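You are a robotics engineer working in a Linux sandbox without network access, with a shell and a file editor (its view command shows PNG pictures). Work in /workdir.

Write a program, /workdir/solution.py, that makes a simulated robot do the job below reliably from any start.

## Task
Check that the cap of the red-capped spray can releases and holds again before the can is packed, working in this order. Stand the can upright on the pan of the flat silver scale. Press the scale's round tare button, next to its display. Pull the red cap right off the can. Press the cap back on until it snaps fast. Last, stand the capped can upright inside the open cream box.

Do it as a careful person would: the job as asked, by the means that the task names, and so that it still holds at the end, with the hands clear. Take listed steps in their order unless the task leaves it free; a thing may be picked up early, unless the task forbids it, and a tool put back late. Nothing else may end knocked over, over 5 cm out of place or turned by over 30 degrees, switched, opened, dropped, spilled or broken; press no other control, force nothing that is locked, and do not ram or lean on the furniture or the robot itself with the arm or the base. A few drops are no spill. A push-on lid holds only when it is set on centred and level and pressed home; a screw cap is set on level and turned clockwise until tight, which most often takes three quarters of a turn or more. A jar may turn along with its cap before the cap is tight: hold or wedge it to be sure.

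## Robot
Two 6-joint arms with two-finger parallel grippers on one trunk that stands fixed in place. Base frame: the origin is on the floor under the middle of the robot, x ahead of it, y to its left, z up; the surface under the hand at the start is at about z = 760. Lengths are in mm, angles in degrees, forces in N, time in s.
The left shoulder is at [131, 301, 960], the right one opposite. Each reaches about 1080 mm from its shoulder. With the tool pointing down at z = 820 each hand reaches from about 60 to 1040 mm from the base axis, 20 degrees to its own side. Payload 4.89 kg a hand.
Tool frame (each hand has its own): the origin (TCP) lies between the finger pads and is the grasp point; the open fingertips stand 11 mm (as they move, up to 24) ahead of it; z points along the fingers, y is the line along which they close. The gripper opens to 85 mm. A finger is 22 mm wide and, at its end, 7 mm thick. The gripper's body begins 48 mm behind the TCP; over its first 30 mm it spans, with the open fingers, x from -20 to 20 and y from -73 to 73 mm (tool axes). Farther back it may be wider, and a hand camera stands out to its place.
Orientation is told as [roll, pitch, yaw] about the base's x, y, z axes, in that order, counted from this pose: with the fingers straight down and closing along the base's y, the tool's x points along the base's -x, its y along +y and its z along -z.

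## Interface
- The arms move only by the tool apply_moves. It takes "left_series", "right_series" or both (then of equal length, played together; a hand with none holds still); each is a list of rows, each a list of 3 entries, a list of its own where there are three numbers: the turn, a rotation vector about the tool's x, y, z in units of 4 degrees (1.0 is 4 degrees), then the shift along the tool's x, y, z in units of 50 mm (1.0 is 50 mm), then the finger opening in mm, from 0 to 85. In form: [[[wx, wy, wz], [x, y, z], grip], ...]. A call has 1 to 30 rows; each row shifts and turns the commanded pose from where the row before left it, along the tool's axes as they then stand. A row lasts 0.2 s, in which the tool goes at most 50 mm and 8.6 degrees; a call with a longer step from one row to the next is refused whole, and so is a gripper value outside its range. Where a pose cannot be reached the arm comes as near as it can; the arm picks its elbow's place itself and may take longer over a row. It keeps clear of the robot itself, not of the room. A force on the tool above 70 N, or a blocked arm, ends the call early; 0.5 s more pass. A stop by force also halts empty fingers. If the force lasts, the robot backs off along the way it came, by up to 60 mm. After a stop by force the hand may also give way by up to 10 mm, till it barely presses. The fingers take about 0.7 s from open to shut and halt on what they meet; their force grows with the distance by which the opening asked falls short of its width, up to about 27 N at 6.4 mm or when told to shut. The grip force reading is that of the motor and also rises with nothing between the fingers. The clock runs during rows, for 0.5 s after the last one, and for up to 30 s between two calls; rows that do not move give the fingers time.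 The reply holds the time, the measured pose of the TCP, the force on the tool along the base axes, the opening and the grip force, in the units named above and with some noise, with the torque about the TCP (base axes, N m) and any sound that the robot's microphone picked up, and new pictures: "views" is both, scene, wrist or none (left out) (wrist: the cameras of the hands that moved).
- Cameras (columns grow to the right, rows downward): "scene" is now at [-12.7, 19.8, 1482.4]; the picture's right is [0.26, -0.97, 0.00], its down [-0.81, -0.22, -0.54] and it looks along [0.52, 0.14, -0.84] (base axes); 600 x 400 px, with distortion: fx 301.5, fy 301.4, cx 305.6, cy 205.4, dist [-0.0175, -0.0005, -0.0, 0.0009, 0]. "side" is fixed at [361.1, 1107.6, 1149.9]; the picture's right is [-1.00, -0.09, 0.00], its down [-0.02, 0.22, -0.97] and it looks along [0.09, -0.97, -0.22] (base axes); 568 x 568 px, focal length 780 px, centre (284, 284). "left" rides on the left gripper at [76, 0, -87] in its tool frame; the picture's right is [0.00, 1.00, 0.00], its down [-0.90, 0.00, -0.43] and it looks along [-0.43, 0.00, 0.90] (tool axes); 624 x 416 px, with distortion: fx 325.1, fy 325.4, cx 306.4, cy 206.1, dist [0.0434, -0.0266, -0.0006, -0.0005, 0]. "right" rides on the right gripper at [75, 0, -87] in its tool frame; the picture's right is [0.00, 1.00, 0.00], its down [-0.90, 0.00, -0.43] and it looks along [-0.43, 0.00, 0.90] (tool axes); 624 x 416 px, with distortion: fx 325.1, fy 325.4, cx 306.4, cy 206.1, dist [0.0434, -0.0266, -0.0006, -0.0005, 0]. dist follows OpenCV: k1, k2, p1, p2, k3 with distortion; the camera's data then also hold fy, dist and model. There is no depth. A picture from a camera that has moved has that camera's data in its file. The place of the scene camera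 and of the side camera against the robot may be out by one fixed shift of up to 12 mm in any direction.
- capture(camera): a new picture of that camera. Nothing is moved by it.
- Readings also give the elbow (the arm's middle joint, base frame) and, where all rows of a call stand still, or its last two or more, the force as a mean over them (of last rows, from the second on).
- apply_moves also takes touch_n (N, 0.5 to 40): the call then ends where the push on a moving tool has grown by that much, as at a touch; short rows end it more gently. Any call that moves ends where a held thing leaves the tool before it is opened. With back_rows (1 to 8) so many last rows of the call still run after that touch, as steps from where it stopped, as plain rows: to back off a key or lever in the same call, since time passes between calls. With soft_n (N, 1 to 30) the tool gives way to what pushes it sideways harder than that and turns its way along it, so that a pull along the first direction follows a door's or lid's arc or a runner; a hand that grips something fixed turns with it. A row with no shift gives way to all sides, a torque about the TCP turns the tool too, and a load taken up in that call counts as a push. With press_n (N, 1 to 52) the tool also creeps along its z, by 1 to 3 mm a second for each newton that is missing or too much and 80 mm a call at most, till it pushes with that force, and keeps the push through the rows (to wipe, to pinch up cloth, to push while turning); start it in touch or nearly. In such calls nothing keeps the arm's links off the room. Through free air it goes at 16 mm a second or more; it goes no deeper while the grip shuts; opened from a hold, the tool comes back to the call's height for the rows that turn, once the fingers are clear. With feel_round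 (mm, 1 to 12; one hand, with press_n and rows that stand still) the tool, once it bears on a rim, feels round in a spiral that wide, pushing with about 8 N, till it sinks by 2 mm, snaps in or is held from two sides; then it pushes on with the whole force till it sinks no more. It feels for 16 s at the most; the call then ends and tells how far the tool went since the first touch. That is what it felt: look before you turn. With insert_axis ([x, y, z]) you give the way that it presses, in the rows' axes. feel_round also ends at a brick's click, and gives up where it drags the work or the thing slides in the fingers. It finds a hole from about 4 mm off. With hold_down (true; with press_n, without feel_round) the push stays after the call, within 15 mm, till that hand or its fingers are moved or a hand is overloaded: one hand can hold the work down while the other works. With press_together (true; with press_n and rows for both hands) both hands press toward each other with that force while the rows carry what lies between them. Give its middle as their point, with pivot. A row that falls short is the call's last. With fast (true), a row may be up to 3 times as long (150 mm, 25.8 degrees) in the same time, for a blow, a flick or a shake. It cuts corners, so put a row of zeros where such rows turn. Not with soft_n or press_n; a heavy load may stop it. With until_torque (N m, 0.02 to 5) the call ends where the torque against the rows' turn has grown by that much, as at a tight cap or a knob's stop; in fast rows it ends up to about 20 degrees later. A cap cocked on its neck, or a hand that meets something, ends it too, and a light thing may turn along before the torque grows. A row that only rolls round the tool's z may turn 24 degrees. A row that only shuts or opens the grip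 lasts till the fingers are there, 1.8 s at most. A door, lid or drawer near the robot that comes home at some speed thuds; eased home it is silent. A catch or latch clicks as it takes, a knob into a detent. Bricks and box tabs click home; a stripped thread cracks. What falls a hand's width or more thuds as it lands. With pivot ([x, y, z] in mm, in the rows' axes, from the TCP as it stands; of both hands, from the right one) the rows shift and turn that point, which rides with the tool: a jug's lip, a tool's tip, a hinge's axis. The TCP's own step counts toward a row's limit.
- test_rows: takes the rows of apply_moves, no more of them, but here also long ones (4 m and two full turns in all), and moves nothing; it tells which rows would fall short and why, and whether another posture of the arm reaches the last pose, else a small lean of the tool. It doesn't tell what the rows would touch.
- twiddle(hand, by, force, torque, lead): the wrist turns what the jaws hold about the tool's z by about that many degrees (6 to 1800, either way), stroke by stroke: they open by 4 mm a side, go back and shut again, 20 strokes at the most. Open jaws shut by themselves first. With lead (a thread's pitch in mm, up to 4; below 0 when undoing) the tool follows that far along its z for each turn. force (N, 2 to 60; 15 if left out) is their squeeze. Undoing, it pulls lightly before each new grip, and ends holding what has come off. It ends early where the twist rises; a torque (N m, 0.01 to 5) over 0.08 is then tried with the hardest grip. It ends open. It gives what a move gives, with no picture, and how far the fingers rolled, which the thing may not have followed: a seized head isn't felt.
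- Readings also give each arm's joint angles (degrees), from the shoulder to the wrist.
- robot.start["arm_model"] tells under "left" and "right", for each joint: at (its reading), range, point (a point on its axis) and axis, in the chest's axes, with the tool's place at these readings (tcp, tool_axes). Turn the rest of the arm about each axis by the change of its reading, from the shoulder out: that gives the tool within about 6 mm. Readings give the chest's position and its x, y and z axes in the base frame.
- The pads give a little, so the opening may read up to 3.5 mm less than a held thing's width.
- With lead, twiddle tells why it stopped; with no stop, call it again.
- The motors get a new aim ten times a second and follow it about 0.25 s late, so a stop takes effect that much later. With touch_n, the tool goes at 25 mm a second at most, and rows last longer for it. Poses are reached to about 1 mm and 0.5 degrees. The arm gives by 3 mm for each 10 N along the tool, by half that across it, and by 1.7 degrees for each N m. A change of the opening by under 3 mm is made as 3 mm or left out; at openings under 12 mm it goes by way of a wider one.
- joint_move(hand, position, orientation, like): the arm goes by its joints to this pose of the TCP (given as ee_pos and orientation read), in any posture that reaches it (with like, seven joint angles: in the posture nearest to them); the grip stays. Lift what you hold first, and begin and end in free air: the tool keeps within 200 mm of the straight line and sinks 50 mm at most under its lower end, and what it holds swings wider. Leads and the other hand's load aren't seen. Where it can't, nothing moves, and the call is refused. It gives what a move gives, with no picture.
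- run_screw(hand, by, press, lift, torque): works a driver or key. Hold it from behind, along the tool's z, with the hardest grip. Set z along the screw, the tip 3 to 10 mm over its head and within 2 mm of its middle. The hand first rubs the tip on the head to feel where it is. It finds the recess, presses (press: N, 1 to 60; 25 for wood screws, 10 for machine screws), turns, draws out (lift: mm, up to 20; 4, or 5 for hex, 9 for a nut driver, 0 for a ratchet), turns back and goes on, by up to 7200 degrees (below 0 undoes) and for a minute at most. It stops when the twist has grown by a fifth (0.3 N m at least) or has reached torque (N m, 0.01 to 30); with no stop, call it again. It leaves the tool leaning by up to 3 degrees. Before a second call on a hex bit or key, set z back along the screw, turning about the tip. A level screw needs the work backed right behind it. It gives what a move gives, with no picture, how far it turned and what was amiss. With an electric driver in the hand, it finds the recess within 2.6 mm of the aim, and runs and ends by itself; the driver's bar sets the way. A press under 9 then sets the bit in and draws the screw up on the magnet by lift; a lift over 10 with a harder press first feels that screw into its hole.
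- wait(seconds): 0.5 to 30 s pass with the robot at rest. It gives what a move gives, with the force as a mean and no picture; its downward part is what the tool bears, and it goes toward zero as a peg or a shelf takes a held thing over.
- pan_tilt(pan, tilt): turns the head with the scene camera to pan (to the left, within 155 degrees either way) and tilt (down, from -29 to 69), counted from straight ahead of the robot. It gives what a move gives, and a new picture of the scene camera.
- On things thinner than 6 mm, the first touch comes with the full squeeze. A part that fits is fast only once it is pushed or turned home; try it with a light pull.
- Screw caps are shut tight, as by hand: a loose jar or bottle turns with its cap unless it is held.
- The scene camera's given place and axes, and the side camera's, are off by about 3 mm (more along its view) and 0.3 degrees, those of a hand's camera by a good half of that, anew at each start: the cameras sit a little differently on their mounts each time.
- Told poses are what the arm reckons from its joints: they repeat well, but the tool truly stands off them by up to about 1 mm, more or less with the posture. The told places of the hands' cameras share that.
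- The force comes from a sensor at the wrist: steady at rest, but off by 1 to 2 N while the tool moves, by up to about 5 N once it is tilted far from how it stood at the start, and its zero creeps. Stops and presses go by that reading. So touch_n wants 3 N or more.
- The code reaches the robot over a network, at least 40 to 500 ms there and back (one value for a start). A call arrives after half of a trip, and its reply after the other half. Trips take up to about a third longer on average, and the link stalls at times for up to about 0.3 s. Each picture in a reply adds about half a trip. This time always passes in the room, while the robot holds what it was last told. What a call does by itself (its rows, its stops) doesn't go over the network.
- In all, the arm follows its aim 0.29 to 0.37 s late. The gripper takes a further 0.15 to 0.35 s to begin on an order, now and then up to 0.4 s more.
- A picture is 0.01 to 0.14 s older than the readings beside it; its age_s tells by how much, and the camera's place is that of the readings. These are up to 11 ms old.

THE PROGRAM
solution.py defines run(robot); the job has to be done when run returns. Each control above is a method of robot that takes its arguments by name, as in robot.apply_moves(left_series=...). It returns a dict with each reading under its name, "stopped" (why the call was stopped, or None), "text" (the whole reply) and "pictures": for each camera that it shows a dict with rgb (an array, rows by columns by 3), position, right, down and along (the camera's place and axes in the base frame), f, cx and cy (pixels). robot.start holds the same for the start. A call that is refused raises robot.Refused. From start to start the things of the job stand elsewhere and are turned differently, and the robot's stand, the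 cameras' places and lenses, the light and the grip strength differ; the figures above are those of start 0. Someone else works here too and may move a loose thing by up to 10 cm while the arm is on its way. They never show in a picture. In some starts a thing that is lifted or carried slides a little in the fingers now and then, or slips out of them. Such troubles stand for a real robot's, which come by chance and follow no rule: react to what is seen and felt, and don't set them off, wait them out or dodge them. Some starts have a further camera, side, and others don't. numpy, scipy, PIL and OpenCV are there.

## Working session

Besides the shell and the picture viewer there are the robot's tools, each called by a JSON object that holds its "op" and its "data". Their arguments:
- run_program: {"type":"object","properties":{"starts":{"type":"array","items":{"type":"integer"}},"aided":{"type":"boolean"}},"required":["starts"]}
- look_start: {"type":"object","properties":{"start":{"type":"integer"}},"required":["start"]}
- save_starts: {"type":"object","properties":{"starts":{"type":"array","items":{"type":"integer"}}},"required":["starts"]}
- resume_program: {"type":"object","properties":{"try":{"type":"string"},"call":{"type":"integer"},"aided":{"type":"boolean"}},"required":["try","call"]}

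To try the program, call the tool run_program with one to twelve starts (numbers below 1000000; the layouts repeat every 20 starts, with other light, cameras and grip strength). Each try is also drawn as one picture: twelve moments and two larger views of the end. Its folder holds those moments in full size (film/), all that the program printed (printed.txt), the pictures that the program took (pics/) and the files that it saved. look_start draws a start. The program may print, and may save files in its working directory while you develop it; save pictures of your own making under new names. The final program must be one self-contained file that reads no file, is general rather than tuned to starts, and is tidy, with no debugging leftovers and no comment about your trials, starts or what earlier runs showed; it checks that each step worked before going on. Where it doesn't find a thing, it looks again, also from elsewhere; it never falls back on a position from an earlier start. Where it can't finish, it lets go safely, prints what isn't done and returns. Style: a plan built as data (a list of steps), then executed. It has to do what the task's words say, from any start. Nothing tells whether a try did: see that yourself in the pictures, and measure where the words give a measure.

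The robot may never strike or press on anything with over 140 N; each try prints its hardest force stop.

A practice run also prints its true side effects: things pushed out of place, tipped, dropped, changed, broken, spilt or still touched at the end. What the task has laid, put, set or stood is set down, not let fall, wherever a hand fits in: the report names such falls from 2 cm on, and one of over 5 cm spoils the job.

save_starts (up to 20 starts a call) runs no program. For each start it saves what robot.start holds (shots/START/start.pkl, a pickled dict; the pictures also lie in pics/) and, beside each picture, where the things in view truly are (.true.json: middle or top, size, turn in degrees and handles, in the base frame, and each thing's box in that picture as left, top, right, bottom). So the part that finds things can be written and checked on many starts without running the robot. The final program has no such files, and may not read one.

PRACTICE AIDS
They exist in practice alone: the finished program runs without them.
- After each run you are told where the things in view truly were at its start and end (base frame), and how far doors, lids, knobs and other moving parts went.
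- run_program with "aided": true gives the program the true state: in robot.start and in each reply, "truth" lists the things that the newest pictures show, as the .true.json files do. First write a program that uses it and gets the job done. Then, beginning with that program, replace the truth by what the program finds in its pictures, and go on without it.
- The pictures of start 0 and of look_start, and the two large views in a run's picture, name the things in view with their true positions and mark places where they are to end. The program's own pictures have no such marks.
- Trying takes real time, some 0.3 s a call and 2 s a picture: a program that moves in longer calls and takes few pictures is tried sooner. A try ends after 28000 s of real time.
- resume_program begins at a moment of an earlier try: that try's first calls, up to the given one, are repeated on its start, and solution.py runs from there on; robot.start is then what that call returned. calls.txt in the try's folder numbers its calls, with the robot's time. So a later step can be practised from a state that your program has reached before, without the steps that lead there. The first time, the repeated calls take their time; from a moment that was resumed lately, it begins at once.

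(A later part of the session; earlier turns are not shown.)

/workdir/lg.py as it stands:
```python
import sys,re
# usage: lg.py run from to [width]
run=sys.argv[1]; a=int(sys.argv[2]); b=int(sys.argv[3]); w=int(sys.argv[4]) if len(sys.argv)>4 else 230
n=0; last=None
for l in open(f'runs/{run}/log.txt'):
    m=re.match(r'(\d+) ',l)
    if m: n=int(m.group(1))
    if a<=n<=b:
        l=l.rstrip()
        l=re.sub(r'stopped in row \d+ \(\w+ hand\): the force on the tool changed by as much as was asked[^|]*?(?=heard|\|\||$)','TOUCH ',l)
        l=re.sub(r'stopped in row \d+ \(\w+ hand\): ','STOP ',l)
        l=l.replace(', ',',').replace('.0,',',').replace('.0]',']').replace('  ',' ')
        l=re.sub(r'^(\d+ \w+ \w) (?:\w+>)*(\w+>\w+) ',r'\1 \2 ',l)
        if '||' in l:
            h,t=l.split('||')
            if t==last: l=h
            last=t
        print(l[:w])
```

{"op": "run_program", "data": {"starts": [5,4,16,19,13], "aided": true}}

```text
start 5: the program ran to its end; ended at 437 s after 202 calls; force stops 0; side effects: none; picture: runs/020_start5/film.png
truly, at the start (base frame, mm): penetrating oil can middle [538.0, 94.0, 841.0], turned -7.0 degrees; kitchen scale pan top [568.0, 270.0, 778.0], turned -90.0 degrees; kitchen scale tare button middle [464.0, 215.0, 779.0], slid to -0.0 (shut 0.0, open 2.0); A-marked box top [520.0, -194.0, 763.0], turned 69.0 degrees; A-marked box rear latch middle [571.0, -63.0, 911.0], turned to 165.0 degrees (shut 0.0, open 165.0); grey latch tongue middle [575.0, -54.0, 904.0], turned to 0.0 degrees (shut 0.0, open 20.0); A-marked box front latch middle [469.0, -325.0, 911.0], turned to 165.0 degrees (shut 0.0, open 165.0); A-marked box middle [520.0, -194.0, 848.0], turned 69.0 degrees; grey latch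 tongue middle [465.0, -334.0, 904.0], turned to 0.0 degrees (shut 0.0, open 20.0); lid middle [538.0, 94.0, 913.0], turned -7.0 degrees; kitchen scale middle [550.0, 270.0, 769.0], turned -90.0 degrees; loading pin middle [890.0, 270.0, 855.0], turned -70.0 degrees
truly, at the end (base frame, mm): penetrating oil can middle [374.0, 94.0, 841.0], turned 37.0 degrees; kitchen scale pan top [568.0, 270.0, 778.0], turned -90.0 degrees; kitchen scale tare button middle [464.0, 215.0, 779.0], slid to -0.0 (shut 0.0, open 2.0); lid middle [565.0, 268.0, 801.0], turned 77.0 degrees; kitchen scale middle [550.0, 270.0, 769.0], turned -90.0 degrees; grey latch tongue middle [465.0, -334.0, 904.0], turned to 0.0 degrees (shut 0.0, open 20.0); A-marked box front latch middle [469.0, -325.0, 911.0], turned to 165.0 degrees (shut 0.0, open 165.0); grey latch tongue middle [575.0, -54.0, 904.0], turned to 0.0 degrees (shut 0.0, open 20.0); A-marked box rear latch middle [571.0, -63.0, 911.0], turned to 165.0 degrees (shut 0.0, open 165.0); loading pin middle [890.0, 270.0, 855.0], turned -70.0 degrees
truly, parts that move: kitchen scale tare button slides from 0 (shut) to 2 (open) mm: -0 at the start, -0 to -0 on the way, -0 at the end; A-marked box rear latch turns from 0 (shut) to 165 (open) degrees: 165 at the start, 165 to 165 on the way, 165 at the end; grey latch tongue turns from 0 (shut) to 20 (open) degrees: 0 at the start, 0 to 0 on the way, 0 at the end; A-marked box front latch turns from 0 (shut) to 165 (open) degrees: 165 at the start, 165 to 165 on the way, 165 at the end; grey latch tongue turns from 0 (shut) to 20 (open) degrees: 0 at the start, 0 to 0 on the way, 0 at the end; grey latch tongue turns from 0 (shut) to 20 (open) degrees: 0 at the start, 0 to 0 on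 the way, 0 at the end; grey strap end turns from 0 (shut) to 33 (open) degrees: -0 at the start, -0 to -0 on the way, -0 at the end; A-marked box lid handle slides from 0 (shut) to 22 (open) mm: -0 at the start, -0 to -0 on the way, -0 at the end
stand the can on the scale's pan: the left hand lost what it held
stand the can on the scale's pan: dropped on purpose
stand the can on the scale's pan: the can did not come to rest where it should
stand the can on the scale's pan: the can did not come to rest where it should
stand the can on the scale's pan: the can did not come to rest where it should
stand the can on the scale's pan: the can did not come to rest where it should
stand the can on the scale's pan: the can did not come to rest where it should
stand the can on the scale's pan: the can did not come to rest where it should
stand the can on the scale's pan: the can did not come to rest where it should
stand the can on the scale's pan: the can did not come to rest where it should
stand the can on the scale's pan: the can did not come to rest where it should
stand the can on the scale's pan: the can did not come to rest where it should
Not done: stand the can on the scale's pan; press the tare button; pull the cap off; press the cap back on; stand the can in the box

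start 4: the program ran to its end; ended at 380 s after 203 calls; force stops 0; side effects: none; picture: runs/020_start4/film.png
truly, at the start (base frame, mm): penetrating oil can middle [330.0, 68.0, 841.0], turned 92.0 degrees; kitchen scale pan top [568.0, 320.0, 778.0], turned -90.0 degrees; kitchen scale tare button middle [464.0, 265.0, 779.0], slid to -0.0 (shut 0.0, open 2.0); A-marked box top [523.0, -148.0, 763.0], turned -85.0 degrees; A-marked box front latch middle [510.0, -8.0, 911.0], turned to 165.0 degrees (shut 0.0, open 165.0); grey latch tongue middle [509.0, 2.0, 904.0], turned to 0.0 degrees (shut 0.0, open 20.0); lid middle [330.0, 68.0, 913.0], turned 92.0 degrees; kitchen scale middle [550.0, 320.0, 769.0], turned -90.0 degrees; A-marked box middle [523.0, -148.0, 848.0], turned -85.0 degrees; A-marked box rear latch middle [536.0, -288.0, 911.0], turned to 165.0 degrees (shut 0.0, open 165.0); grey latch tongue middle [537.0, -298.0, 904.0], turned to 0.0 degrees (shut 0.0, open 20.0); loading pin middle [890.0, 320.0, 855.0], turned -70.0 degrees
truly, at the end (base frame, mm): penetrating oil can middle [518.0, -149.0, 844.0], turned -168.0 degrees; kitchen scale pan top [568.0, 320.0, 778.0], turned -90.0 degrees; kitchen scale tare button middle [464.0, 265.0, 779.0], slid to -0.0 (shut 0.0, open 2.0); grey latch tongue middle [537.0, -298.0, 904.0], turned to 0.0 degrees (shut 0.0, open 20.0); A-marked box rear latch middle [536.0, -288.0, 911.0], turned to 165.0 degrees (shut 0.0, open 165.0)
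truly, parts that move: kitchen scale tare button slides from 0 (shut) to 2 (open) mm: -0 at the start, -0 to 1.6 on the way, -0 at the end; A-marked box front latch turns from 0 (shut) to 165 (open) degrees: 165 at the start, 165 to 165 on the way, 165 at the end; grey latch tongue turns from 0 (shut) to 20 (open) degrees: 0 at the start, 0 to 0 on the way, 0 at the end; A-marked box rear latch turns from 0 (shut) to 165 (open) degrees: 165 at the start, 165 to 165 on the way, 165 at the end; grey latch tongue turns from 0 (shut) to 20 (open) degrees: 0 at the start, 0 to 0 on the way, 0 at the end; grey latch tongue turns from 0 (shut) to 20 (open) degrees: 0 at the start, 0 to 0 on the way, 0 at the end; grey strap end turns from 0 (shut) to 33 (open) degrees: -0 at the start, -0 to -0 on the way, -0 at the end
stand the can on the scale's pan: dropped on purpose
stand the can in the box: dropped on purpose
Done: the capped can stands in the box.

start 16: the program ran to its end; ended at 532 s after 237 calls; force stops 0; side effects: none; picture: runs/020_start16/film.png
truly, at the start (base frame, mm): penetrating oil can middle [301.0, 185.0, 841.0], turned -173.0 degrees; kitchen scale pan top [518.0, 320.0, 778.0], turned -90.0 degrees; kitchen scale tare button middle [414.0, 265.0, 779.0], slid to -0.0 (shut 0.0, open 2.0); A-marked box top [534.0, -63.0, 763.0], turned 10.0 degrees; A-marked box front latch middle [396.0, -89.0, 911.0], turned to 165.0 degrees (shut 0.0, open 165.0); grey latch tongue middle [386.0, -90.0, 904.0], turned to 0.0 degrees (shut 0.0, open 20.0); A-marked box rear latch middle [672.0, -38.0, 911.0], turned to 165.0 degrees (shut 0.0, open 165.0); A-marked box middle [534.0, -63.0, 848.0], turned 10.0 degrees; grey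 latch tongue middle [682.0, -36.0, 904.0], turned to 0.0 degrees (shut 0.0, open 20.0); lid middle [301.0, 185.0, 913.0], turned -173.0 degrees; kitchen scale middle [500.0, 320.0, 769.0], turned -90.0 degrees; 1.25 kg weight plate middle [878.0, 597.0, 785.0], turned 5.0 degrees; loading pin middle [840.0, 320.0, 855.0], turned -70.0 degrees; 2.5 kg weight plate middle [880.0, 600.0, 769.0], turned -65.0 degrees
truly, at the end (base frame, mm): penetrating oil can middle [539.0, -66.0, 844.0], turned 33.0 degrees; kitchen scale pan top [518.0, 320.0, 778.0], turned -90.0 degrees; kitchen scale tare button middle [414.0, 265.0, 779.0], slid to -0.0 (shut 0.0, open 2.0); kitchen scale middle [500.0, 320.0, 769.0], turned -90.0 degrees
truly, parts that move: kitchen scale tare button slides from 0 (shut) to 2 (open) mm: -0 at the start, -0 to 1.3 on the way, -0 at the end; A-marked box front latch turns from 0 (shut) to 165 (open) degrees: 165 at the start, 165 to 165 on the way, 165 at the end; grey latch tongue turns from 0 (shut) to 20 (open) degrees: 0 at the start, 0 to 0 on the way, 0 at the end; A-marked box rear latch turns from 0 (shut) to 165 (open) degrees: 165 at the start, 165 to 165 on the way, 165 at the end; grey latch tongue turns from 0 (shut) to 20 (open) degrees: 0 at the start, 0 to 0 on the way, 0 at the end; grey latch tongue turns from 0 (shut) to 20 (open) degrees: 0 at the start, 0 to 0 on the way, 0 at the end; grey strap end turns from 0 (shut) to 33 (open) degrees: -0 at the start, -0 to -0 on the way, -0 at the end; A-marked box lid handle slides from 0 (shut) to 22 (open) mm: -0 at the start, -0 to -0 on the way, -0 at the end
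stand the can on the scale's pan: dropped on purpose
stand the can in the box: dropped on purpose
Done: the capped can stands in the box.

start 19: the program ran to its end; ended at 2695 s after 1117 calls; force stops 3, the hardest at 70 N; side effects: lubricant tipped; lubricant was dropped, not set down; lubricant/cap was dropped, not set down; penetrating oil can was let fall 12 cm into its place; picture: runs/020_start19/film.png
truly, at the start (base frame, mm): penetrating oil can middle [285.0, -147.0, 841.0], turned -100.0 degrees; kitchen scale pan top [518.0, 220.0, 778.0], turned -90.0 degrees; kitchen scale tare button middle [414.0, 165.0, 779.0], slid to -0.0 (shut 0.0, open 2.0); A-marked box top [521.0, -188.0, 763.0], turned 133.0 degrees; A-marked box front latch middle [617.0, -291.0, 911.0], turned to 165.0 degrees (shut 0.0, open 165.0); grey latch tongue middle [624.0, -298.0, 904.0], turned to 0.0 degrees (shut 0.0, open 20.0); kitchen scale middle [500.0, 220.0, 769.0], turned -90.0 degrees; A-marked box rear latch middle [425.0, -85.0, 911.0], turned to 165.0 degrees (shut 0.0, open 165.0); grey latch tongue middle [418.0, -78.0, 904.0], turned to 0.0 degrees (shut 0.0, open 20.0); A-marked box middle [521.0, -188.0, 848.0], turned 133.0 degrees; loading pin middle [840.0, 220.0, 855.0], turned -70.0 degrees; lid middle [285.0, -147.0, 913.0], turned -100.0 degrees
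truly, at the end (base frame, mm): penetrating oil can middle [497.0, -34.0, 793.0], turned -109.0 degrees; kitchen scale pan top [518.0, 220.0, 778.0], turned -90.0 degrees; kitchen scale tare button middle [414.0, 165.0, 779.0], slid to -0.0 (shut 0.0, open 2.0); A-marked box rear latch middle [410.0, -105.0, 911.0], turned to 165.0 degrees (shut 0.0, open 165.0); grey latch tongue middle [403.0, -99.0, 904.0], turned to 0.0 degrees (shut 0.0, open 20.0); lid middle [565.0, -57.0, 793.0], turned -109.0 degrees; A-marked box middle [514.0, -200.0, 848.0], turned 138.0 degrees; A-marked box front latch middle [617.0, -295.0, 911.0], turned to 165.0 degrees (shut 0.0, open 165.0); kitchen scale middle [500.0, 220.0, 769.0], turned -90.0 degrees; grey latch tongue middle [625.0, -302.0, 904.0], turned to 0.0 degrees (shut 0.0, open 20.0); loading pin middle [840.0, 220.0, 855.0], turned -70.0 degrees
truly, parts that move: kitchen scale tare button slides from 0 (shut) to 2 (open) mm: -0 at the start, -0 to 1.2 on the way, -0 at the end; A-marked box front latch turns from 0 (shut) to 165 (open) degrees: 165 at the start, 165 to 165 on the way, 165 at the end; grey latch tongue turns from 0 (shut) to 20 (open) degrees: 0 at the start, 0 to 0 on the way, 0 at the end; A-marked box rear latch turns from 0 (shut) to 165 (open) degrees: 165 at the start, 165 to 165 on the way, 165 at the end; grey latch tongue turns from 0 (shut) to 20 (open) degrees: 0 at the start, 0 to 0 on the way, 0 at the end; grey latch tongue turns from 0 (shut) to 20 (open) degrees: 0 at the start, 0 to 0 on the way, 0 at the end; grey latch tongue turns from 0 (shut) to 20 (open) degrees: 0 at the start, 0 to 0 on the way, 0 at the end; grey latch tongue turns from 0 (shut) to 20 (open) degrees: 0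 at the start, 0 to 0 on the way, 0 at the end
stand the can on the scale's pan: dropped on purpose
stand the can on the scale's pan: the right hand fell short of its aim
stand the can in the box: dropped on purpose
stand the can in the box: the right arm was stopped
stand the can in the box: the can could not be made out
stand the can in the box: the right arm was stopped
stand the can in the box: the can could not be stood up
stand the can in the box: the right arm was stopped
stand the can in the box: the can could not be stood up
stand the can in the box: the can could not be stood up
stand the can in the box: the can could not be made out
stand the can in the box: the can could not be stood up
stand the can in the box: the can could not be stood up
stand the can in the box: the can could not be stood up
Not done: stand the can in the box

start 13: the program ran to its end; ended at 1516 s after 764 calls; force stops 1, the hardest at 86 N; side effects: lubricant tipped; lubricant was dropped, not set down; lubricant/cap was dropped, not set down; picture: runs/020_start13/film.png
truly, at the start (base frame, mm): penetrating oil can middle [379.0, -183.0, 841.0], turned 157.0 degrees; kitchen scale pan top [518.0, 220.0, 778.0], turned -90.0 degrees; kitchen scale tare button middle [414.0, 165.0, 779.0], slid to -0.0 (shut 0.0, open 2.0); A-marked box top [512.0, -411.0, 763.0], turned -49.0 degrees; A-marked box rear latch middle [605.0, -516.0, 911.0], turned to 165.0 degrees (shut 0.0, open 165.0); grey latch tongue middle [612.0, -524.0, 904.0], turned to 0.0 degrees (shut 0.0, open 20.0); A-marked box front latch middle [419.0, -306.0, 911.0], turned to 165.0 degrees (shut 0.0, open 165.0); grey latch tongue middle [412.0, -298.0, 904.0], turned to 0.0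 degrees (shut 0.0, open 20.0); A-marked box middle [512.0, -411.0, 848.0], turned -49.0 degrees; lid middle [379.0, -183.0, 913.0], turned 157.0 degrees; kitchen scale middle [500.0, 220.0, 769.0], turned -90.0 degrees; collar grip middle [846.0, -512.0, 802.0], turned to -0.0 degrees (shut 0.0, open 40.0); collar grip middle [831.0, -483.0, 775.0], turned to -0.0 degrees (shut 0.0, open 40.0); spring collar middle [826.0, -520.0, 791.0], turned 163.0 degrees; spring collar middle [827.0, -507.0, 771.0], turned -134.0 degrees
truly, at the end (base frame, mm): penetrating oil can middle [505.0, -181.0, 793.0], turned -31.0 degrees; kitchen scale pan top [518.0, 220.0, 778.0], turned -90.0 degrees; kitchen scale tare button middle [414.0, 165.0, 779.0], slid to -0.0 (shut 0.0, open 2.0); A-marked box front latch middle [419.0, -306.0, 911.0], turned to 165.0 degrees (shut 0.0, open 165.0); grey latch tongue middle [412.0, -298.0, 904.0], turned to 0.0 degrees (shut 0.0, open 20.0); lid middle [469.0, -243.0, 793.0], turned -31.0 degrees; A-marked box middle [512.0, -411.0, 848.0], turned -49.0 degrees; A-marked box rear latch middle [605.0, -516.0, 911.0], turned to 165.0 degrees (shut 0.0, open 165.0); grey latch tongue middle [612.0, -524.0, 904.0], turned to 0.0 degrees (shut 0.0, open 20.0)
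truly, parts that move: kitchen scale tare button slides from 0 (shut) to 2 (open) mm: -0 at the start, -0 to 1 on the way, -0 at the end; A-marked box rear latch turns from 0 (shut) to 165 (open) degrees: 165 at the start, 165 to 165 on the way, 165 at the end; grey latch tongue turns from 0 (shut) to 20 (open) degrees: 0 at the start, 0 to 0 on the way, 0 at the end; A-marked box front latch turns from 0 (shut) to 165 (open) degrees: 165 at the start, 165 to 165 on the way, 165 at the end; grey latch tongue turns from 0 (shut) to 20 (open) degrees: 0 at the start, 0 to 0 on the way, 0 at the end; collar grip turns from 0 (shut) to 40 (open) degrees: -0 at the start, -0 to -0 on the way, -0 at the end; collar grip turns from 0 (shut) to 40 (open) degrees: -0 at the start, -0 to -0 on the way, -0 at the end; grey strap end turns from 0 (shut) to 33 (open) degrees: -0 at the start, -0 to -0 on the way, -0 at the end
stand the can on the scale's pan: dropped on purpose
stand the can on the scale's pan: the left arm was stopped
stand the can in the box: dropped on purpose
stand the can in the box: the can could not be stood up
stand the can in the box: the can could not be stood up
stand the can in the box: the can could not be stood up
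stand the can in the box: the can could not be stood up
stand the can in the box: the can could not be stood up
stand the can in the box: the can could not be stood up
stand the can in the box: the can could not be stood up
stand the can in the box: the can could not be stood up
stand the can in the box: the can could not be stood up
stand the can in the box: the can could not be stood up
stand the can in the box: the can could not be stood up
Not done: stand the can in the box
```

```bash
cd /workdir; python3 lg.py 020_start5 14 75 235 | grep -v -E 'test . |look_at>|refine_can' | cut -c1-235
```

```text
14 appl l confirm_can>picture t23 [539.4,92.8,984.6] [0.3,-0.2,-34.5] F [0.1,0.7,0.2] g 85.2 0.1 || can [538,94,841] 0 lid [538,94,913] 0 box [520,-194] 69.0
15 appl l fetch>grasp t27 [540.4,92.6,910.7] [0,0.2,-34] F [-0.1,0.8,-0.4] g 85.2 0.1 
16 appl l confirm_can>picture t28 [540.4,92.6,910.7] [0,0.2,-34] F [0,0.7,-0.3] g 85.2 0.1 
17 appl l take>set_fingers t30 [540.3,92.9,909.9] [-0.1,0.2,-34] F [0.5,1.3,0.1] g 65.6 33.2 || can [538,94,841] 0 lid [538,93,913] 0 box [520,-194] 69.0
18 appl l take>picture t32 [540.3,92.9,909.9] [0,0.2,-34] F [0.4,1.2,0.1] g 65.6 32.8 
19 appl l fetch>lift t34 [540.3,93.1,977.4] [0,-0.1,-34.4] F [-0.3,0.8,-0.2] g 16.4 1.8 STOP the held thing left the tool; the commanded pose is now the measured one || can [539,94,841] 0 lid [539,94,913] 0 box [520,-194] 69.0
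!! stand the can on the scale's pan: the left hand lost what it held
20 appl l regroup>withdraw t35 [540.5,93.1,1029.9] [0,-0.1,-34.4] F [0.4,0,-0.4] g 0.0 25.9 
21 wait l regroup t38 [540.4,93,1030.1] [0,-0.1,-34.4] F [0,0.1,-0.2] g 0.0 26.9 
22 appl l look_at_scale>travel t40 [464.4,268.2,1029.5] [-0.1,0.1,0.3] F [0.4,0,-0.5] g 84.8 0.0 
23 appl l look_at_scale>picture t41 [464.6,268.1,1029.7] [0.1,0.2,0.2] F [0.3,-0.3,-0.2] g 84.8 0.1 
   = find_scale Flat(550.7,268.5,0.2 s1.00)
   = find_can Can[540,93.2,910.8] ax[-0.01,0.01,1] [[0.95,0.73],[0.96,0.72]]
31 appl l grasp>travel t51 [541.3,92.5,1030] [-0.1,-0.2,-34.3] F [0.1,0.4,0.1] g 84.8 0.1 
32 appl l grasp>travel t53 [539.6,93,985.2] [0.4,0,-34.3] F [0,0.2,0.1] g 84.8 0.0 
33 appl l confirm_can>picture t54 [539.6,92.9,985.2] [0.4,0,-34.3] F [0.2,0.3,0.2] g 84.8 0.0 
34 appl l fetch>grasp t58 [539.9,92.8,910.4] [-0.1,0.1,-34.3] F [-0.2,0.3,0.3] g 84.8 0.0 
35 appl l confirm_can>picture t59 [539.9,92.7,910.5] [-0.1,0.1,-34.3] F [-0.4,0.4,0.1] g 84.8 0.0 
36 appl l take>set_fingers t62 [540.2,93,910.7] [-0.2,0.1,-34.3] F [0.2,1.1,3.1] g 65.6 32.3 || can [538,93,841] 0 lid [538,93,913] 0 box [520,-194] 69.0
37 appl l take>picture t63 [540.1,92.8,910.7] [-0.3,0,-34.3] F [0,0.9,2.5] g 65.6 32.9 
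38 appl l fetch>lift t66 [540.4,92.8,977] [-0.1,0.1,-34.3] F [-0.6,0,-3.5] g 65.6 32.3 || can [538,94,907] 1 lid [538,93,980] 1 box [520,-194] 69.0
39 appl l check_load>picture t67 [540.4,92.8,977] [-0.1,0.1,-34.3] F [-0.4,0.3,-3.4] g 65.6 33.0 
!! FAULT low [540,93,968] -116 49
41 appl l stand_on_pan>hold_at t72 [540.3,91.9,968.4] [0.3,-48.7,-116.3] F [-0.9,-0.6,-2.7] g 65.6 32.8 || can [518,46,920] 48 lid [541,94,968] 48 box [520,-194] 69.0
42 appl l hold_at>set_fingers t74 [540.4,92,968.6] [0.3,-48.8,-116.3] F [-1.4,-0.1,0.3] g 72.4 0.0 || can [634,56,793] 90 lid [672,117,793] 90 box [520,-194] 69.0
43 appl l hold_at>withdraw t75 [540.2,93.2,1029.5] [0.3,-48.7,-116.3] F [-1.6,0.2,0.5] g 72.4 0.1 || can [731,-4,793] 90 lid [769,57,793] 90 box [520,-194] 69.0
44 appl l hold_at>set_fingers t77 [540.2,93.2,1029.5] [0.2,-48.8,-116.2] F [-1.2,0.1,0.4] g 0.0 24.1 || can [732,-5,793] 90 lid [770,56,793] 90 box [520,-194] 69.0
!! stand the can on the scale's pan: dropped on purpose
45 wait l regroup t80 [540.2,93.2,1029.5] [0.2,-48.8,-116.2] F [-1.2,0,0.2] g 0.0 24.5 
46 appl l look_at_scale>travel t84 [465,268.1,1030.7] [0.4,0.1,0] F [0.3,0.4,-0.3] g 85.2 0.1 
47 appl l look_at_scale>picture t86 [465.1,268.1,1030.7] [0.4,0.1,0] F [0.4,0.4,-0.2] g 85.2 0.0 
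   = find_scale Flat(550.7,268.5,0.2 s1.00)
   = find_can Can[712.6,-56.3,781] ax[-0.49,-0.87,-0.06] [[0.57,0.47],[0.45,0.9]]
   = find_can Can[717.6,-54.6,776.7] ax[-0.53,-0.85,0.01] [[0.59,0.49]]
   = find_can Can[776.5,55.9,787.9] ax[0.49,0.87,0.05] [[0.87,0.96]]
   = find_can Can[773.9,58.4,791.2] ax[0.49,0.87,0.1] [[0.88,0.95],[0.9,0.95]]
58 appl l park>travel t107 [431.6,550.1,1147.7] [-0.1,-0.3,-0.2] F [0.2,-0.3,0] g 85.2 0.1 
59 appl r nudge>travel t110 [739.5,-3.5,1029.1] [-0.3,-19.9,-29.1] F [0.9,-0.5,0.8] g 0.0 26.4 
60 appl r nudge>travel t112 [740.4,-3.3,871.4] [0.1,-20.3,-29.2] F [1.2,-1.1,0.8] g 0.0 26.1 
61 appl r make_ready>nudge t116 [739.7,-2.8,851.8] [0.2,-20.3,-29.2] F [1,0.4,2] g 0.0 23.1 TOUCH || can [733,-6,793] 90 lid [771,55,793] 90 box [520,-194] 69.0
62 appl r make_ready>nudge t118 [709.6,14.5,850.5] [-0.1,-20,-29.4] F [1,-0.8,0.8] g 0.0 26.4 || can [733,-5,793] 90 lid [771,56,793] 90 box [520,-194] 69.0
63 appl r nudge>withdraw t120 [708.7,13.8,1029.6] [0.1,-20,-28.9] F [1,-0.7,0.8] g 0.0 26.0 
64 appl r park>travel t124 [427.6,-548.4,1151.2] [-0.3,-0.2,-0.1] F [0.4,0.3,-0.1] g 85.2 0.1 
   = find_can Can[775,57.4,789.7] ax[0.5,0.86,0.1] [[0.88,0.93],[0.88,0.93]]
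70 appl l park>travel t138 [430.2,549.4,1151.8] [0.2,0.1,0.1] F [-0.2,-0.3,-0.3] g 85.2 0.1 
71 appl r nudge>travel t142 [740.6,-4.6,1030] [-0.1,-20.2,-30.2] F [1,-0.8,0.1] g 0.0 26.3 
72 appl r nudge>travel t144 [739.2,-3.5,869.8] [0,-20.2,-30.2] F [0.9,-0.5,0.6] g 0.0 26.8 
73 appl r make_ready>nudge t147 [739.3,-3.5,851.6] [0,-20.2,-30.2] F [1,-0.3,2.4] g 0.0 26.0 TOUCH 
74 appl r make_ready>nudge t149 [708.8,14.2,850.5] [0.4,-19.9,-30.3] F [0.9,-0.7,0.6] g 0.0 27.0 || can [724,0,793] 90 lid [762,61,793] 90 box [520,-194] 69.0
75 appl r nudge>withdraw t152 [709.6,14.4,1029.7] [-0.1,-20,-30.1] F [1.1,-0.4,-0.2] g 0.0 26.1 
```

```bash
cd /workdir && python3 lg.py 020_start5 76 150 235 | grep -v -E 'test . |look_at>|refine_can|park>|>picture|withdraw' | cut -c1-225 | head -48
```

```text
   = find_can Can[765.5,63.2,790] ax[0.48,0.87,0.07] [[0.9,0.93],[0.95,0.95]]
83 appl r nudge>travel t172 [730.7,1.7,1031.3] [-0.3,-19.8,-28.9] F [1.5,-1.1,0.5] g 0.0 26.6 
84 appl r nudge>travel t174 [731.9,2.1,871.6] [0.6,-20,-29.2] F [0.7,-0.7,0.7] g 0.0 26.4 
85 appl r make_ready>nudge t178 [731.5,0.9,851.5] [0.2,-20.2,-29] F [1,-0.6,1.3] g 0.0 23.0 TOUCH 
86 appl r make_ready>nudge t181 [700.7,17.9,850.2] [-0.5,-20.1,-28.8] F [1.4,-0.7,0.8] g 0.0 26.2 || can [715,6,793] 90 lid [753,67,793] 90 box [520,-194] 69.0
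   = find_can Can[756.8,68.2,791] ax[0.5,0.86,0.09] [[0.87,0.94],[0.93,0.94]]
96 appl l grasp>travel t202 [722.3,6.7,1030.1] [-0.3,0,-119.6] F [-0.4,0.4,0] g 85.2 0.1 
97 appl l grasp>travel t204 [722.2,6.5,859.8] [0.1,0.3,-120.1] F [0.3,0.2,0.1] g 85.2 0.1 
99 appl l stand_up>grasp t209 [721,6.6,785.2] [0.1,-0.2,-120.1] F [0.1,0.6,-0.1] g 85.2 0.1 
101 appl l take>set_fingers t213 [720.9,6.9,786.2] [0,-0.2,-120.1] F [-0.7,0.6,2.4] g 65.6 33.0 || can [719,3,793] 90 lid [757,64,793] 90 box [520,-194] 69.0
103 appl l stand_up>lift t217 [721.6,6.7,851.5] [-0.1,-0.1,-119.6] F [-0.1,0.2,-3.8] g 65.6 32.4 || can [719,3,858] 90 lid [757,65,858] 90 box [520,-194] 69.0
106 appl l make_ready>stand_up t222 [721.6,7,1068.5] [0,-0.1,-120.1] F [0,0.5,-3.5] g 65.6 32.2 || can [719,3,1076] 90 lid [757,65,1076] 90 box [520,-194] 69.0
107 appl l make_ready>stand_up t229 [365.1,78.8,1067.5] [0,-0.3,24] F [0.7,0.4,-3.2] g 65.6 32.9 || can [367,79,1075] 90 lid [300,52,1074] 90 box [520,-194] 69.0
108 appl l make_ready>stand_up t230 [359.6,79.8,1067.2] [0,-0.2,26.6] F [0.4,0,-3] g 65.6 32.5 || can [361,81,1074] 90 lid [296,50,1074] 90 box [520,-194] 69.0
109 appl l make_ready>stand_up t235 [359.9,79.9,1069] [0.2,85.2,26.6] F [-1.6,0.2,-2] g 65.6 32.9 || can [365,83,1067] 5 lid [360,82,1139] 5 box [520,-194] 69.0
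110 appl l make_ready>stand_up t239 [359.9,82.8,900.6] [15.2,84.7,41.6] F [-2,11.2,39.7] g 64.0 29.9 heard: thud || can [373,91,842] 2 lid [372,88,914] 2 box [520,-194] 69.0
111 appl l stand_up>let_go t240 [359.6,83.3,900.5] [12.6,84.8,38.9] F [-1.9,1.1,4.7] g 64.0 29.1 TOUCH || can [373,92,842] 2 lid [372,89,914] 2 box [520,-194] 69.0
112 appl l let_go>set_fingers t241 [360.3,83.3,900.5] [13,84.8,39.3] F [-0.8,0.3,1.2] g 85.2 0.1 heard: pop || can [373,93,841] 1 lid [371,92,915] 2 box [520,-194] 69.0
   = find_can Can[376.2,92.3,910.7] ax[-0,0.01,1] [[0.95,0.62],[0.95,0.73]]
122 appl l grasp>travel t257 [375.9,91.6,1030.5] [0,0,-46.1] F [0,0.5,0.5] g 85.2 0.0 
123 appl l grasp>travel t258 [376.5,91.6,984.7] [0.1,-0.1,-46.1] F [0.1,1,0.4] g 85.2 0.1 
125 appl l fetch>grasp t264 [375.6,91.7,910.4] [-0.3,0.1,-46.1] F [-0.1,0.5,0.2] g 85.2 0.0 
127 appl l take>set_fingers t267 [375.9,92,910.5] [-0.2,0.1,-46.1] F [0,0.8,-0.1] g 65.2 33.1 || can [374,94,841] 0 lid [374,94,914] 0 box [520,-194] 69.0
129 appl l fetch>lift t271 [375.8,92,977.4] [-0.2,0.1,-46.1] F [-0.1,0.2,-0.3] g 65.2 33.0 || can [374,94,841] 0 lid [374,93,981] 0 box [520,-194] 69.0
131 appl l stand_on_pan>hold_at t277 [568.3,268.1,979.6] [0.1,-0.3,-0.1] F [-0.1,-0.2,-0.4] g 65.2 32.7 || can [374,94,841] 0 lid [565,267,983] 1 box [520,-194] 69.0
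133 appl l set_down>hold_at t281 [569.3,268.3,940.8] [0.1,0.2,0.4] F [0.3,0.6,0.1] g 65.2 32.7 || can [374,94,841] 0 lid [566,267,945] 0 box [520,-194] 69.0
134 appl l set_down>hold_at t285 [569.3,268.2,913.5] [0.1,0.2,0.4] F [-0.2,0.2,-0.1] g 65.2 33.0 || can [374,94,841] 0 lid [566,267,917] 0 box [520,-194] 69.0
135 appl l set_down>hold_at t287 [567.7,268.8,963.7] [-0.3,0.1,0] F [0.1,0.4,-0.8] g 65.2 32.5 || can [374,94,841] 0 lid [565,268,968] 1 box [520,-194] 69.0
!! stand the can on the scale's pan: the can did not come to rest where it should
136 wait l regroup t289 [567.7,268.9,963.5] [-0.3,0.1,0] F [0,0.1,-0.6] g 65.2 32.6 || can [374,94,841] 0 lid [565,268,967] 1 box [520,-194] 69.0
137 appl l stand_on_pan>hold_at t290 [567.9,268,978.5] [-0.3,0.1,0] F [-0.1,0.5,-0.8] g 65.2 32.6 || can [374,94,841] 0 lid [565,267,982] 0 box [520,-194] 69.0
138 appl l stand_on_pan>hold_at t292 [568.6,268.4,978.5] [0.2,0.2,0] F [-0.3,0.1,-0.7] g 65.2 32.7 || can [374,94,841] 0 lid [566,268,982] 0 box [520,-194] 69.0
140 appl l set_down>hold_at t296 [568.8,269.1,940.6] [0.2,-0.1,0.4] F [0.3,-0.2,0.1] g 65.2 32.5 || can [374,94,841] 0 lid [566,268,944] 1 box [520,-194] 69.0
141 appl l set_down>hold_at t300 [568.9,269,913.2] [-0.3,-0.1,0.4] F [0,0.4,-0.2] g 65.2 33.1 || can [374,94,841] 0 lid [566,268,917] 1 box [520,-194] 69.0
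142 appl l set_down>hold_at t301 [568,268.7,963.3] [0.1,0.4,-0.1] F [-0.2,0.3,-0.8] g 65.2 32.6 || can [374,94,841] 0 lid [565,268,967] 0 box [520,-194] 69.0
!! stand the can on the scale's pan: the can did not come to rest where it should
143 wait l regroup t304 [568.2,268.7,963.2] [0.2,0.4,-0.1] F [0,0.3,-0.8] g 65.2 32.3 
144 appl l stand_on_pan>hold_at t305 [567.2,268.4,978.7] [0.2,-0.1,0.4] F [0.1,0.5,-0.7] g 65.2 32.7 || can [374,94,841] 0 lid [564,268,982] 0 box [520,-194] 69.0
145 appl l stand_on_pan>hold_at t307 [568.8,268.8,978.5] [-0.2,0.2,0] F [0,0.4,-0.2] g 65.2 32.5 || can [374,94,841] 0 lid [566,268,982] 0 box [520,-194] 69.0
147 appl l set_down>hold_at t310 [568.6,268.8,940.5] [-0.2,0.2,0] F [0,0.7,-0.2] g 65.2 33.1 || can [374,94,841] 0 lid [566,268,944] 0 box [520,-194] 69.0
148 appl l set_down>hold_at t315 [568.4,268.6,913.1] [0.4,-0.1,0.4] F [0.6,0.6,0] g 65.2 32.3 || can [374,94,841] 0 lid [566,268,917] 1 box [520,-194] 69.0
149 appl l set_down>hold_at t316 [568.4,268.5,963.4] [-0.2,0.2,-0.1] F [-0.2,0.5,-0.8] g 65.2 33.0 || can [374,94,841] 0 lid [566,268,967] 0 box [520,-194] 69.0
!! stand the can on the scale's pan: the can did not come to rest where it should
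150 wait l regroup t319 [568.5,268.6,963] [-0.2,0.2,-0.1] F [-0.3,0.6,-1] g 65.2 32.4 
```

```bash
cd /workdir && python3 lg.py 020_start13 18 110 260 | grep -v -E 'test . |refine_can|>picture' | cut -c1-250 | head -60
```

```text
19 appl l fetch>lift t33 [379.1,-182.9,977.4] [0,0,-62.5] F [0,-0.6,-3.3] g 65.7 31.6 || can [378,-183,908] 0 lid [378,-183,980] 0 box [512,-411] -49.0
!! FAULT low [380,-183,968] 72 46
22 appl l stand_on_pan>hold_at t40 [380.1,-182.8,968.2] [0.2,-45.6,71.9] F [0.8,0,-3.4] g 65.7 31.1 || can [394,-137,919] 45 lid [379,-186,970] 45 box [512,-411] -49.0
23 appl l hold_at>set_fingers t42 [379.5,-182.8,968.5] [0.2,-45.6,71.9] F [0.4,0.1,-0.2] g 72.6 0.1 heard: thud || can [369,-206,793] 90 lid [346,-275,793] 90 box [512,-411] -49.0
24 appl l hold_at>withdraw t44 [380,-184.2,1030] [0.2,-45.4,71.8] F [0.3,-0.3,-0.9] g 72.6 0.0 
25 appl l hold_at>set_fingers t45 [380,-184.1,1029.9] [0.2,-45.5,71.8] F [0,-0.2,-1] g 0.0 24.4 
!! stand the can on the scale's pan: dropped on purpose
26 wait l regroup t48 [380,-184.1,1029.9] [0.2,-45.5,71.8] F [0.2,-0.6,-0.6] g 0.0 23.7 
27 appl l look_at_scale>travel t51 [412.5,221.7,1030.3] [-0.5,-0.3,0.1] F [-0.3,-0.4,0] g 84.7 0.0 
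   = find_scale Flat(499.1,222.2,0.2 s0.99)
30 appl l look_at>travel t55 [416.2,-56.6,1079.2] [0.4,0.4,-59.1] F [0.1,-0.5,-0.5] g 84.7 0.1 
32 appl l look_at>travel t58 [313.8,-118.4,1080.2] [0.3,0.1,-59] F [0.3,-0.2,-0.2] g 84.7 0.1 
   = find_can Can[347.2,-276.5,788.6] ax[-0.31,-0.95,-0.02] [[0.87,0.94],[0.83,0.95]]
35 appl l look_at>travel t62 [377.5,-89.1,1079.2] [-0.1,0,-63.5] F [-0.1,-0.7,-0.3] g 84.7 0.1 
37 appl l look_at>travel t64 [269.1,-140.9,1079.8] [0.2,0,-63.9] F [0.3,-0.8,-0.4] g 84.7 0.0 
   = find_can Can[347.4,-276.3,789.5] ax[-0.31,-0.95,-0.02] [[0.85,0.94],[0.9,0.94]]
41 appl l grasp>travel t72 [368.6,-208.9,1031.1] [0.1,-4.9,71.8] F [-0.2,-0.4,-0.7] g 84.7 0.1 
42 appl l grasp>travel t73 [369.3,-207.5,867.8] [-0.3,-5,72.3] F [0.2,-0.3,-0.2] g 84.7 0.1 
44 appl l stand_up>grasp t78 [368.4,-207.7,793.8] [0.2,-5,72.2] F [-0.1,-0.1,-0.4] g 84.7 0.0 
46 appl l take>set_fingers t82 [368.5,-207.7,794] [0.1,-5,72.2] F [0.1,0,2.4] g 65.7 31.9 || can [368,-206,793] 90 lid [346,-275,793] 90 box [512,-411] -49.0
48 appl l stand_up>lift t86 [368.9,-207.5,859.8] [0.2,-4.9,72.2] F [-0.1,-0.5,-4.1] g 65.7 32.2 || can [369,-206,859] 90 lid [346,-274,859] 90 box [512,-411] -49.0
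51 appl l make_ready>stand_up t91 [368.3,-207.6,1069.1] [-0.3,-4.9,71.8] F [-0.2,-0.6,-4.2] g 65.7 31.6 || can [368,-206,1068] 90 lid [345,-274,1068] 90 box [512,-411] -49.0
52 appl l make_ready>stand_up t94 [280,-120.7,1069.7] [0.2,-4.9,7.1] F [0.1,-0.9,-4] g 65.4 31.0 || can [281,-121,1067] 89 lid [210,-129,1068] 89 box [512,-411] -49.0
53 appl l make_ready>stand_up t99 [279.9,-120.3,1070.2] [-1.6,84.8,5.8] F [0.6,3,-4.6] g 65.4 31.1 || can [274,-121,1066] 2 lid [276,-121,1138] 2 box [512,-411] -49.0
54 appl l make_ready>stand_up t102 [280.8,-117.2,944.2] [20,85.7,26.7] F [0.2,4.5,3.1] g 61.6 28.7 STOP the force on the tool passed its limit at 86 N (the readings are from after the stop); the commanded pose is now the measured one || can [287,-114
55 appl l stand_up>let_go t103 [280.3,-116.4,944.2] [16.1,85.8,22.6] F [0.6,5.4,1.1] g 61.6 28.5 TOUCH || can [287,-114,842] 2 lid [285,-116,914] 2 box [512,-411] -49.0
56 appl l let_go>set_fingers t104 [280.8,-117.7,944.2] [0.8,85.8,7.4] F [0.6,3.1,-0.9] g 85.1 0.1 || can [290,-113,841] 0 lid [290,-113,913] 0 box [512,-411] -49.0
57 appl l let_go>withdraw t106 [354.6,-107,944.7] [-5,85.8,1.6] F [0.1,2.5,-1.1] g 85.1 0.2 
58 appl l let_go>withdraw t107 [354.8,-108.6,1029.4] [1.6,86,8.3] F [0.5,2.2,-1.4] g 85.1 0.0 
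!! stand the can on the scale's pan: the left arm was stopped
59 wait l regroup t110 [354.8,-108.5,1029.3] [1.7,86.1,8.3] F [0.4,2.5,-1.6] g 85.1 0.1 
60 appl l look_at_scale>travel t113 [413.4,222.3,1030.7] [-0.3,-0.2,0.3] F [0.3,-0.4,-0.8] g 85.1 0.1 
   = find_scale Flat(499.2,222.2,0.1 s0.98)
63 appl l look_at>travel t119 [362.1,-108.8,1079] [-0.1,0.2,-127.9] F [0.3,0.4,-0.4] g 85.1 0.0 
65 appl l look_at>travel t121 [267.4,-34.7,1080.6] [-0.1,-0.2,-127.8] F [0.4,-0.1,-0.9] g 85.1 0.0 
   = find_can Can[288.7,-113,914.4] ax[0,0.01,1] [[0.96,0.78],[0.95,0.76]]
69 appl l grasp>travel t127 [288.5,-114.5,1030.4] [0,-0.1,-67.1] F [0,-0.5,-0.7] g 85.1 0.0 
70 appl l grasp>travel t128 [287.1,-114,984.8] [0,-0.1,-66.6] F [0.3,-0.8,-0.3] g 85.1 0.0 
72 appl l fetch>grasp t134 [288.2,-114.6,909.9] [0,-0.1,-67.1] F [-0.3,-0.6,0] g 85.1 0.0 
74 appl l take>set_fingers t137 [288.7,-114.5,910.4] [0,-0.1,-67.1] F [0.5,0.1,2.1] g 66.1 31.8 || can [288,-114,841] 1 lid [287,-114,913] 1 box [512,-411] -49.0
76 appl l fetch>lift t141 [288.1,-114.4,977.9] [0.1,-0.1,-67.1] F [0.3,-0.4,-3.8] g 66.1 31.7 || can [288,-114,908] 1 lid [287,-114,980] 1 box [512,-411] -49.0
78 appl l stand_on_pan>hold_at t148 [515.6,222.3,978.3] [0.2,0.1,0.4] F [0.1,-0.3,-3.9] g 66.1 31.9 || can [514,223,909] 1 lid [514,221,981] 1 box [512,-411] -49.0
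80 appl l set_down>hold_at t151 [517.8,222.6,939.7] [0.2,0.1,0.4] F [0,-0.3,-3.2] g 66.1 31.8 || can [516,223,870] 1 lid [516,222,942] 1 box [512,-411] -49.0
81 appl l set_down>hold_at t154 [518.3,222.6,928.4] [-0.3,-0.2,0] F [-0.1,-0.9,-3.1] g 66.1 31.9 TOUCH || can [517,222,859] 1 lid [517,222,931] 1 box [512,-411] -49.0
83 appl l set_down>set_fingers t156 [518.4,222.5,928.5] [-0.3,-0.2,0] F [0,-0.8,-0.1] g 84.7 0.1 || can [517,223,859] 0 lid [517,223,931] 0 box [512,-411] -49.0
84 appl l set_down>withdraw t158 [518,222.9,1030.3] [0.2,-0.3,0] F [-0.1,-0.3,-0.6] g 84.7 0.1 
86 appl l look_at>travel t160 [477.4,305.1,1079.5] [-0.1,-0.1,-23.4] F [-0.8,-0.6,-0.6] g 84.7 0.1 
88 appl l look_at>travel t162 [428.5,195.1,1079.9] [0.2,0,-23.3] F [0.1,-0.1,-0.3] g 84.7 0.0 
   = find_can Can[517.7,224.5,930.4] ax[-0.02,0,1] [[0.96,0.77],[0.95,0.79]]
90 appl l press_tare>travel t167 [413.5,166.1,1030.4] [-0.1,-0.2,-0.2] F [0,-0.4,-0.1] g 0.0 23.0 
91 appl l press_tare>travel t169 [413.4,167.7,850.3] [0,0.3,0.3] F [-0.2,-0.3,-0.1] g 0.0 23.2 
   = find_button [413.8,167.1,781]
93 appl l press_tare t172 [413.9,167.1,811.4] [0,0.2,0.3] F [0,-0.8,-0.3] g 0.0 23.7 
94 appl l press_tare t175 [414,167.1,803] [-0.1,-0.3,-0.2] F [-0.4,0.3,2.4] g 0.0 22.4 TOUCH heard: click 
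95 appl l press_tare t177 [413.6,167,850.4] [0,0.2,0.3] F [0.2,0,-1] g 0.0 23.5 
96 wait l press_tare t181 [413.7,167,850.3] [0,0.2,0.3] F [0.2,-0.3,-1] g 0.0 23.7 
   = shows_zero True
98 appl l let_go>withdraw t184 [414,167,1029] [-0.1,0.2,0.3] F [-0.2,-0.5,-1] g 0.0 23.3 
100 appl l look_at>travel t185 [477.7,306.6,1081.6] [0.3,-0.2,-23.2] F [0.1,-0.2,-0.6] g 85.1 0.0 
102 appl l look_at>travel t188 [429.2,196.5,1080.2] [-0.1,0.2,-23.2] F [-0.3,-0.5,-0.5] g 85.1 0.0 
```

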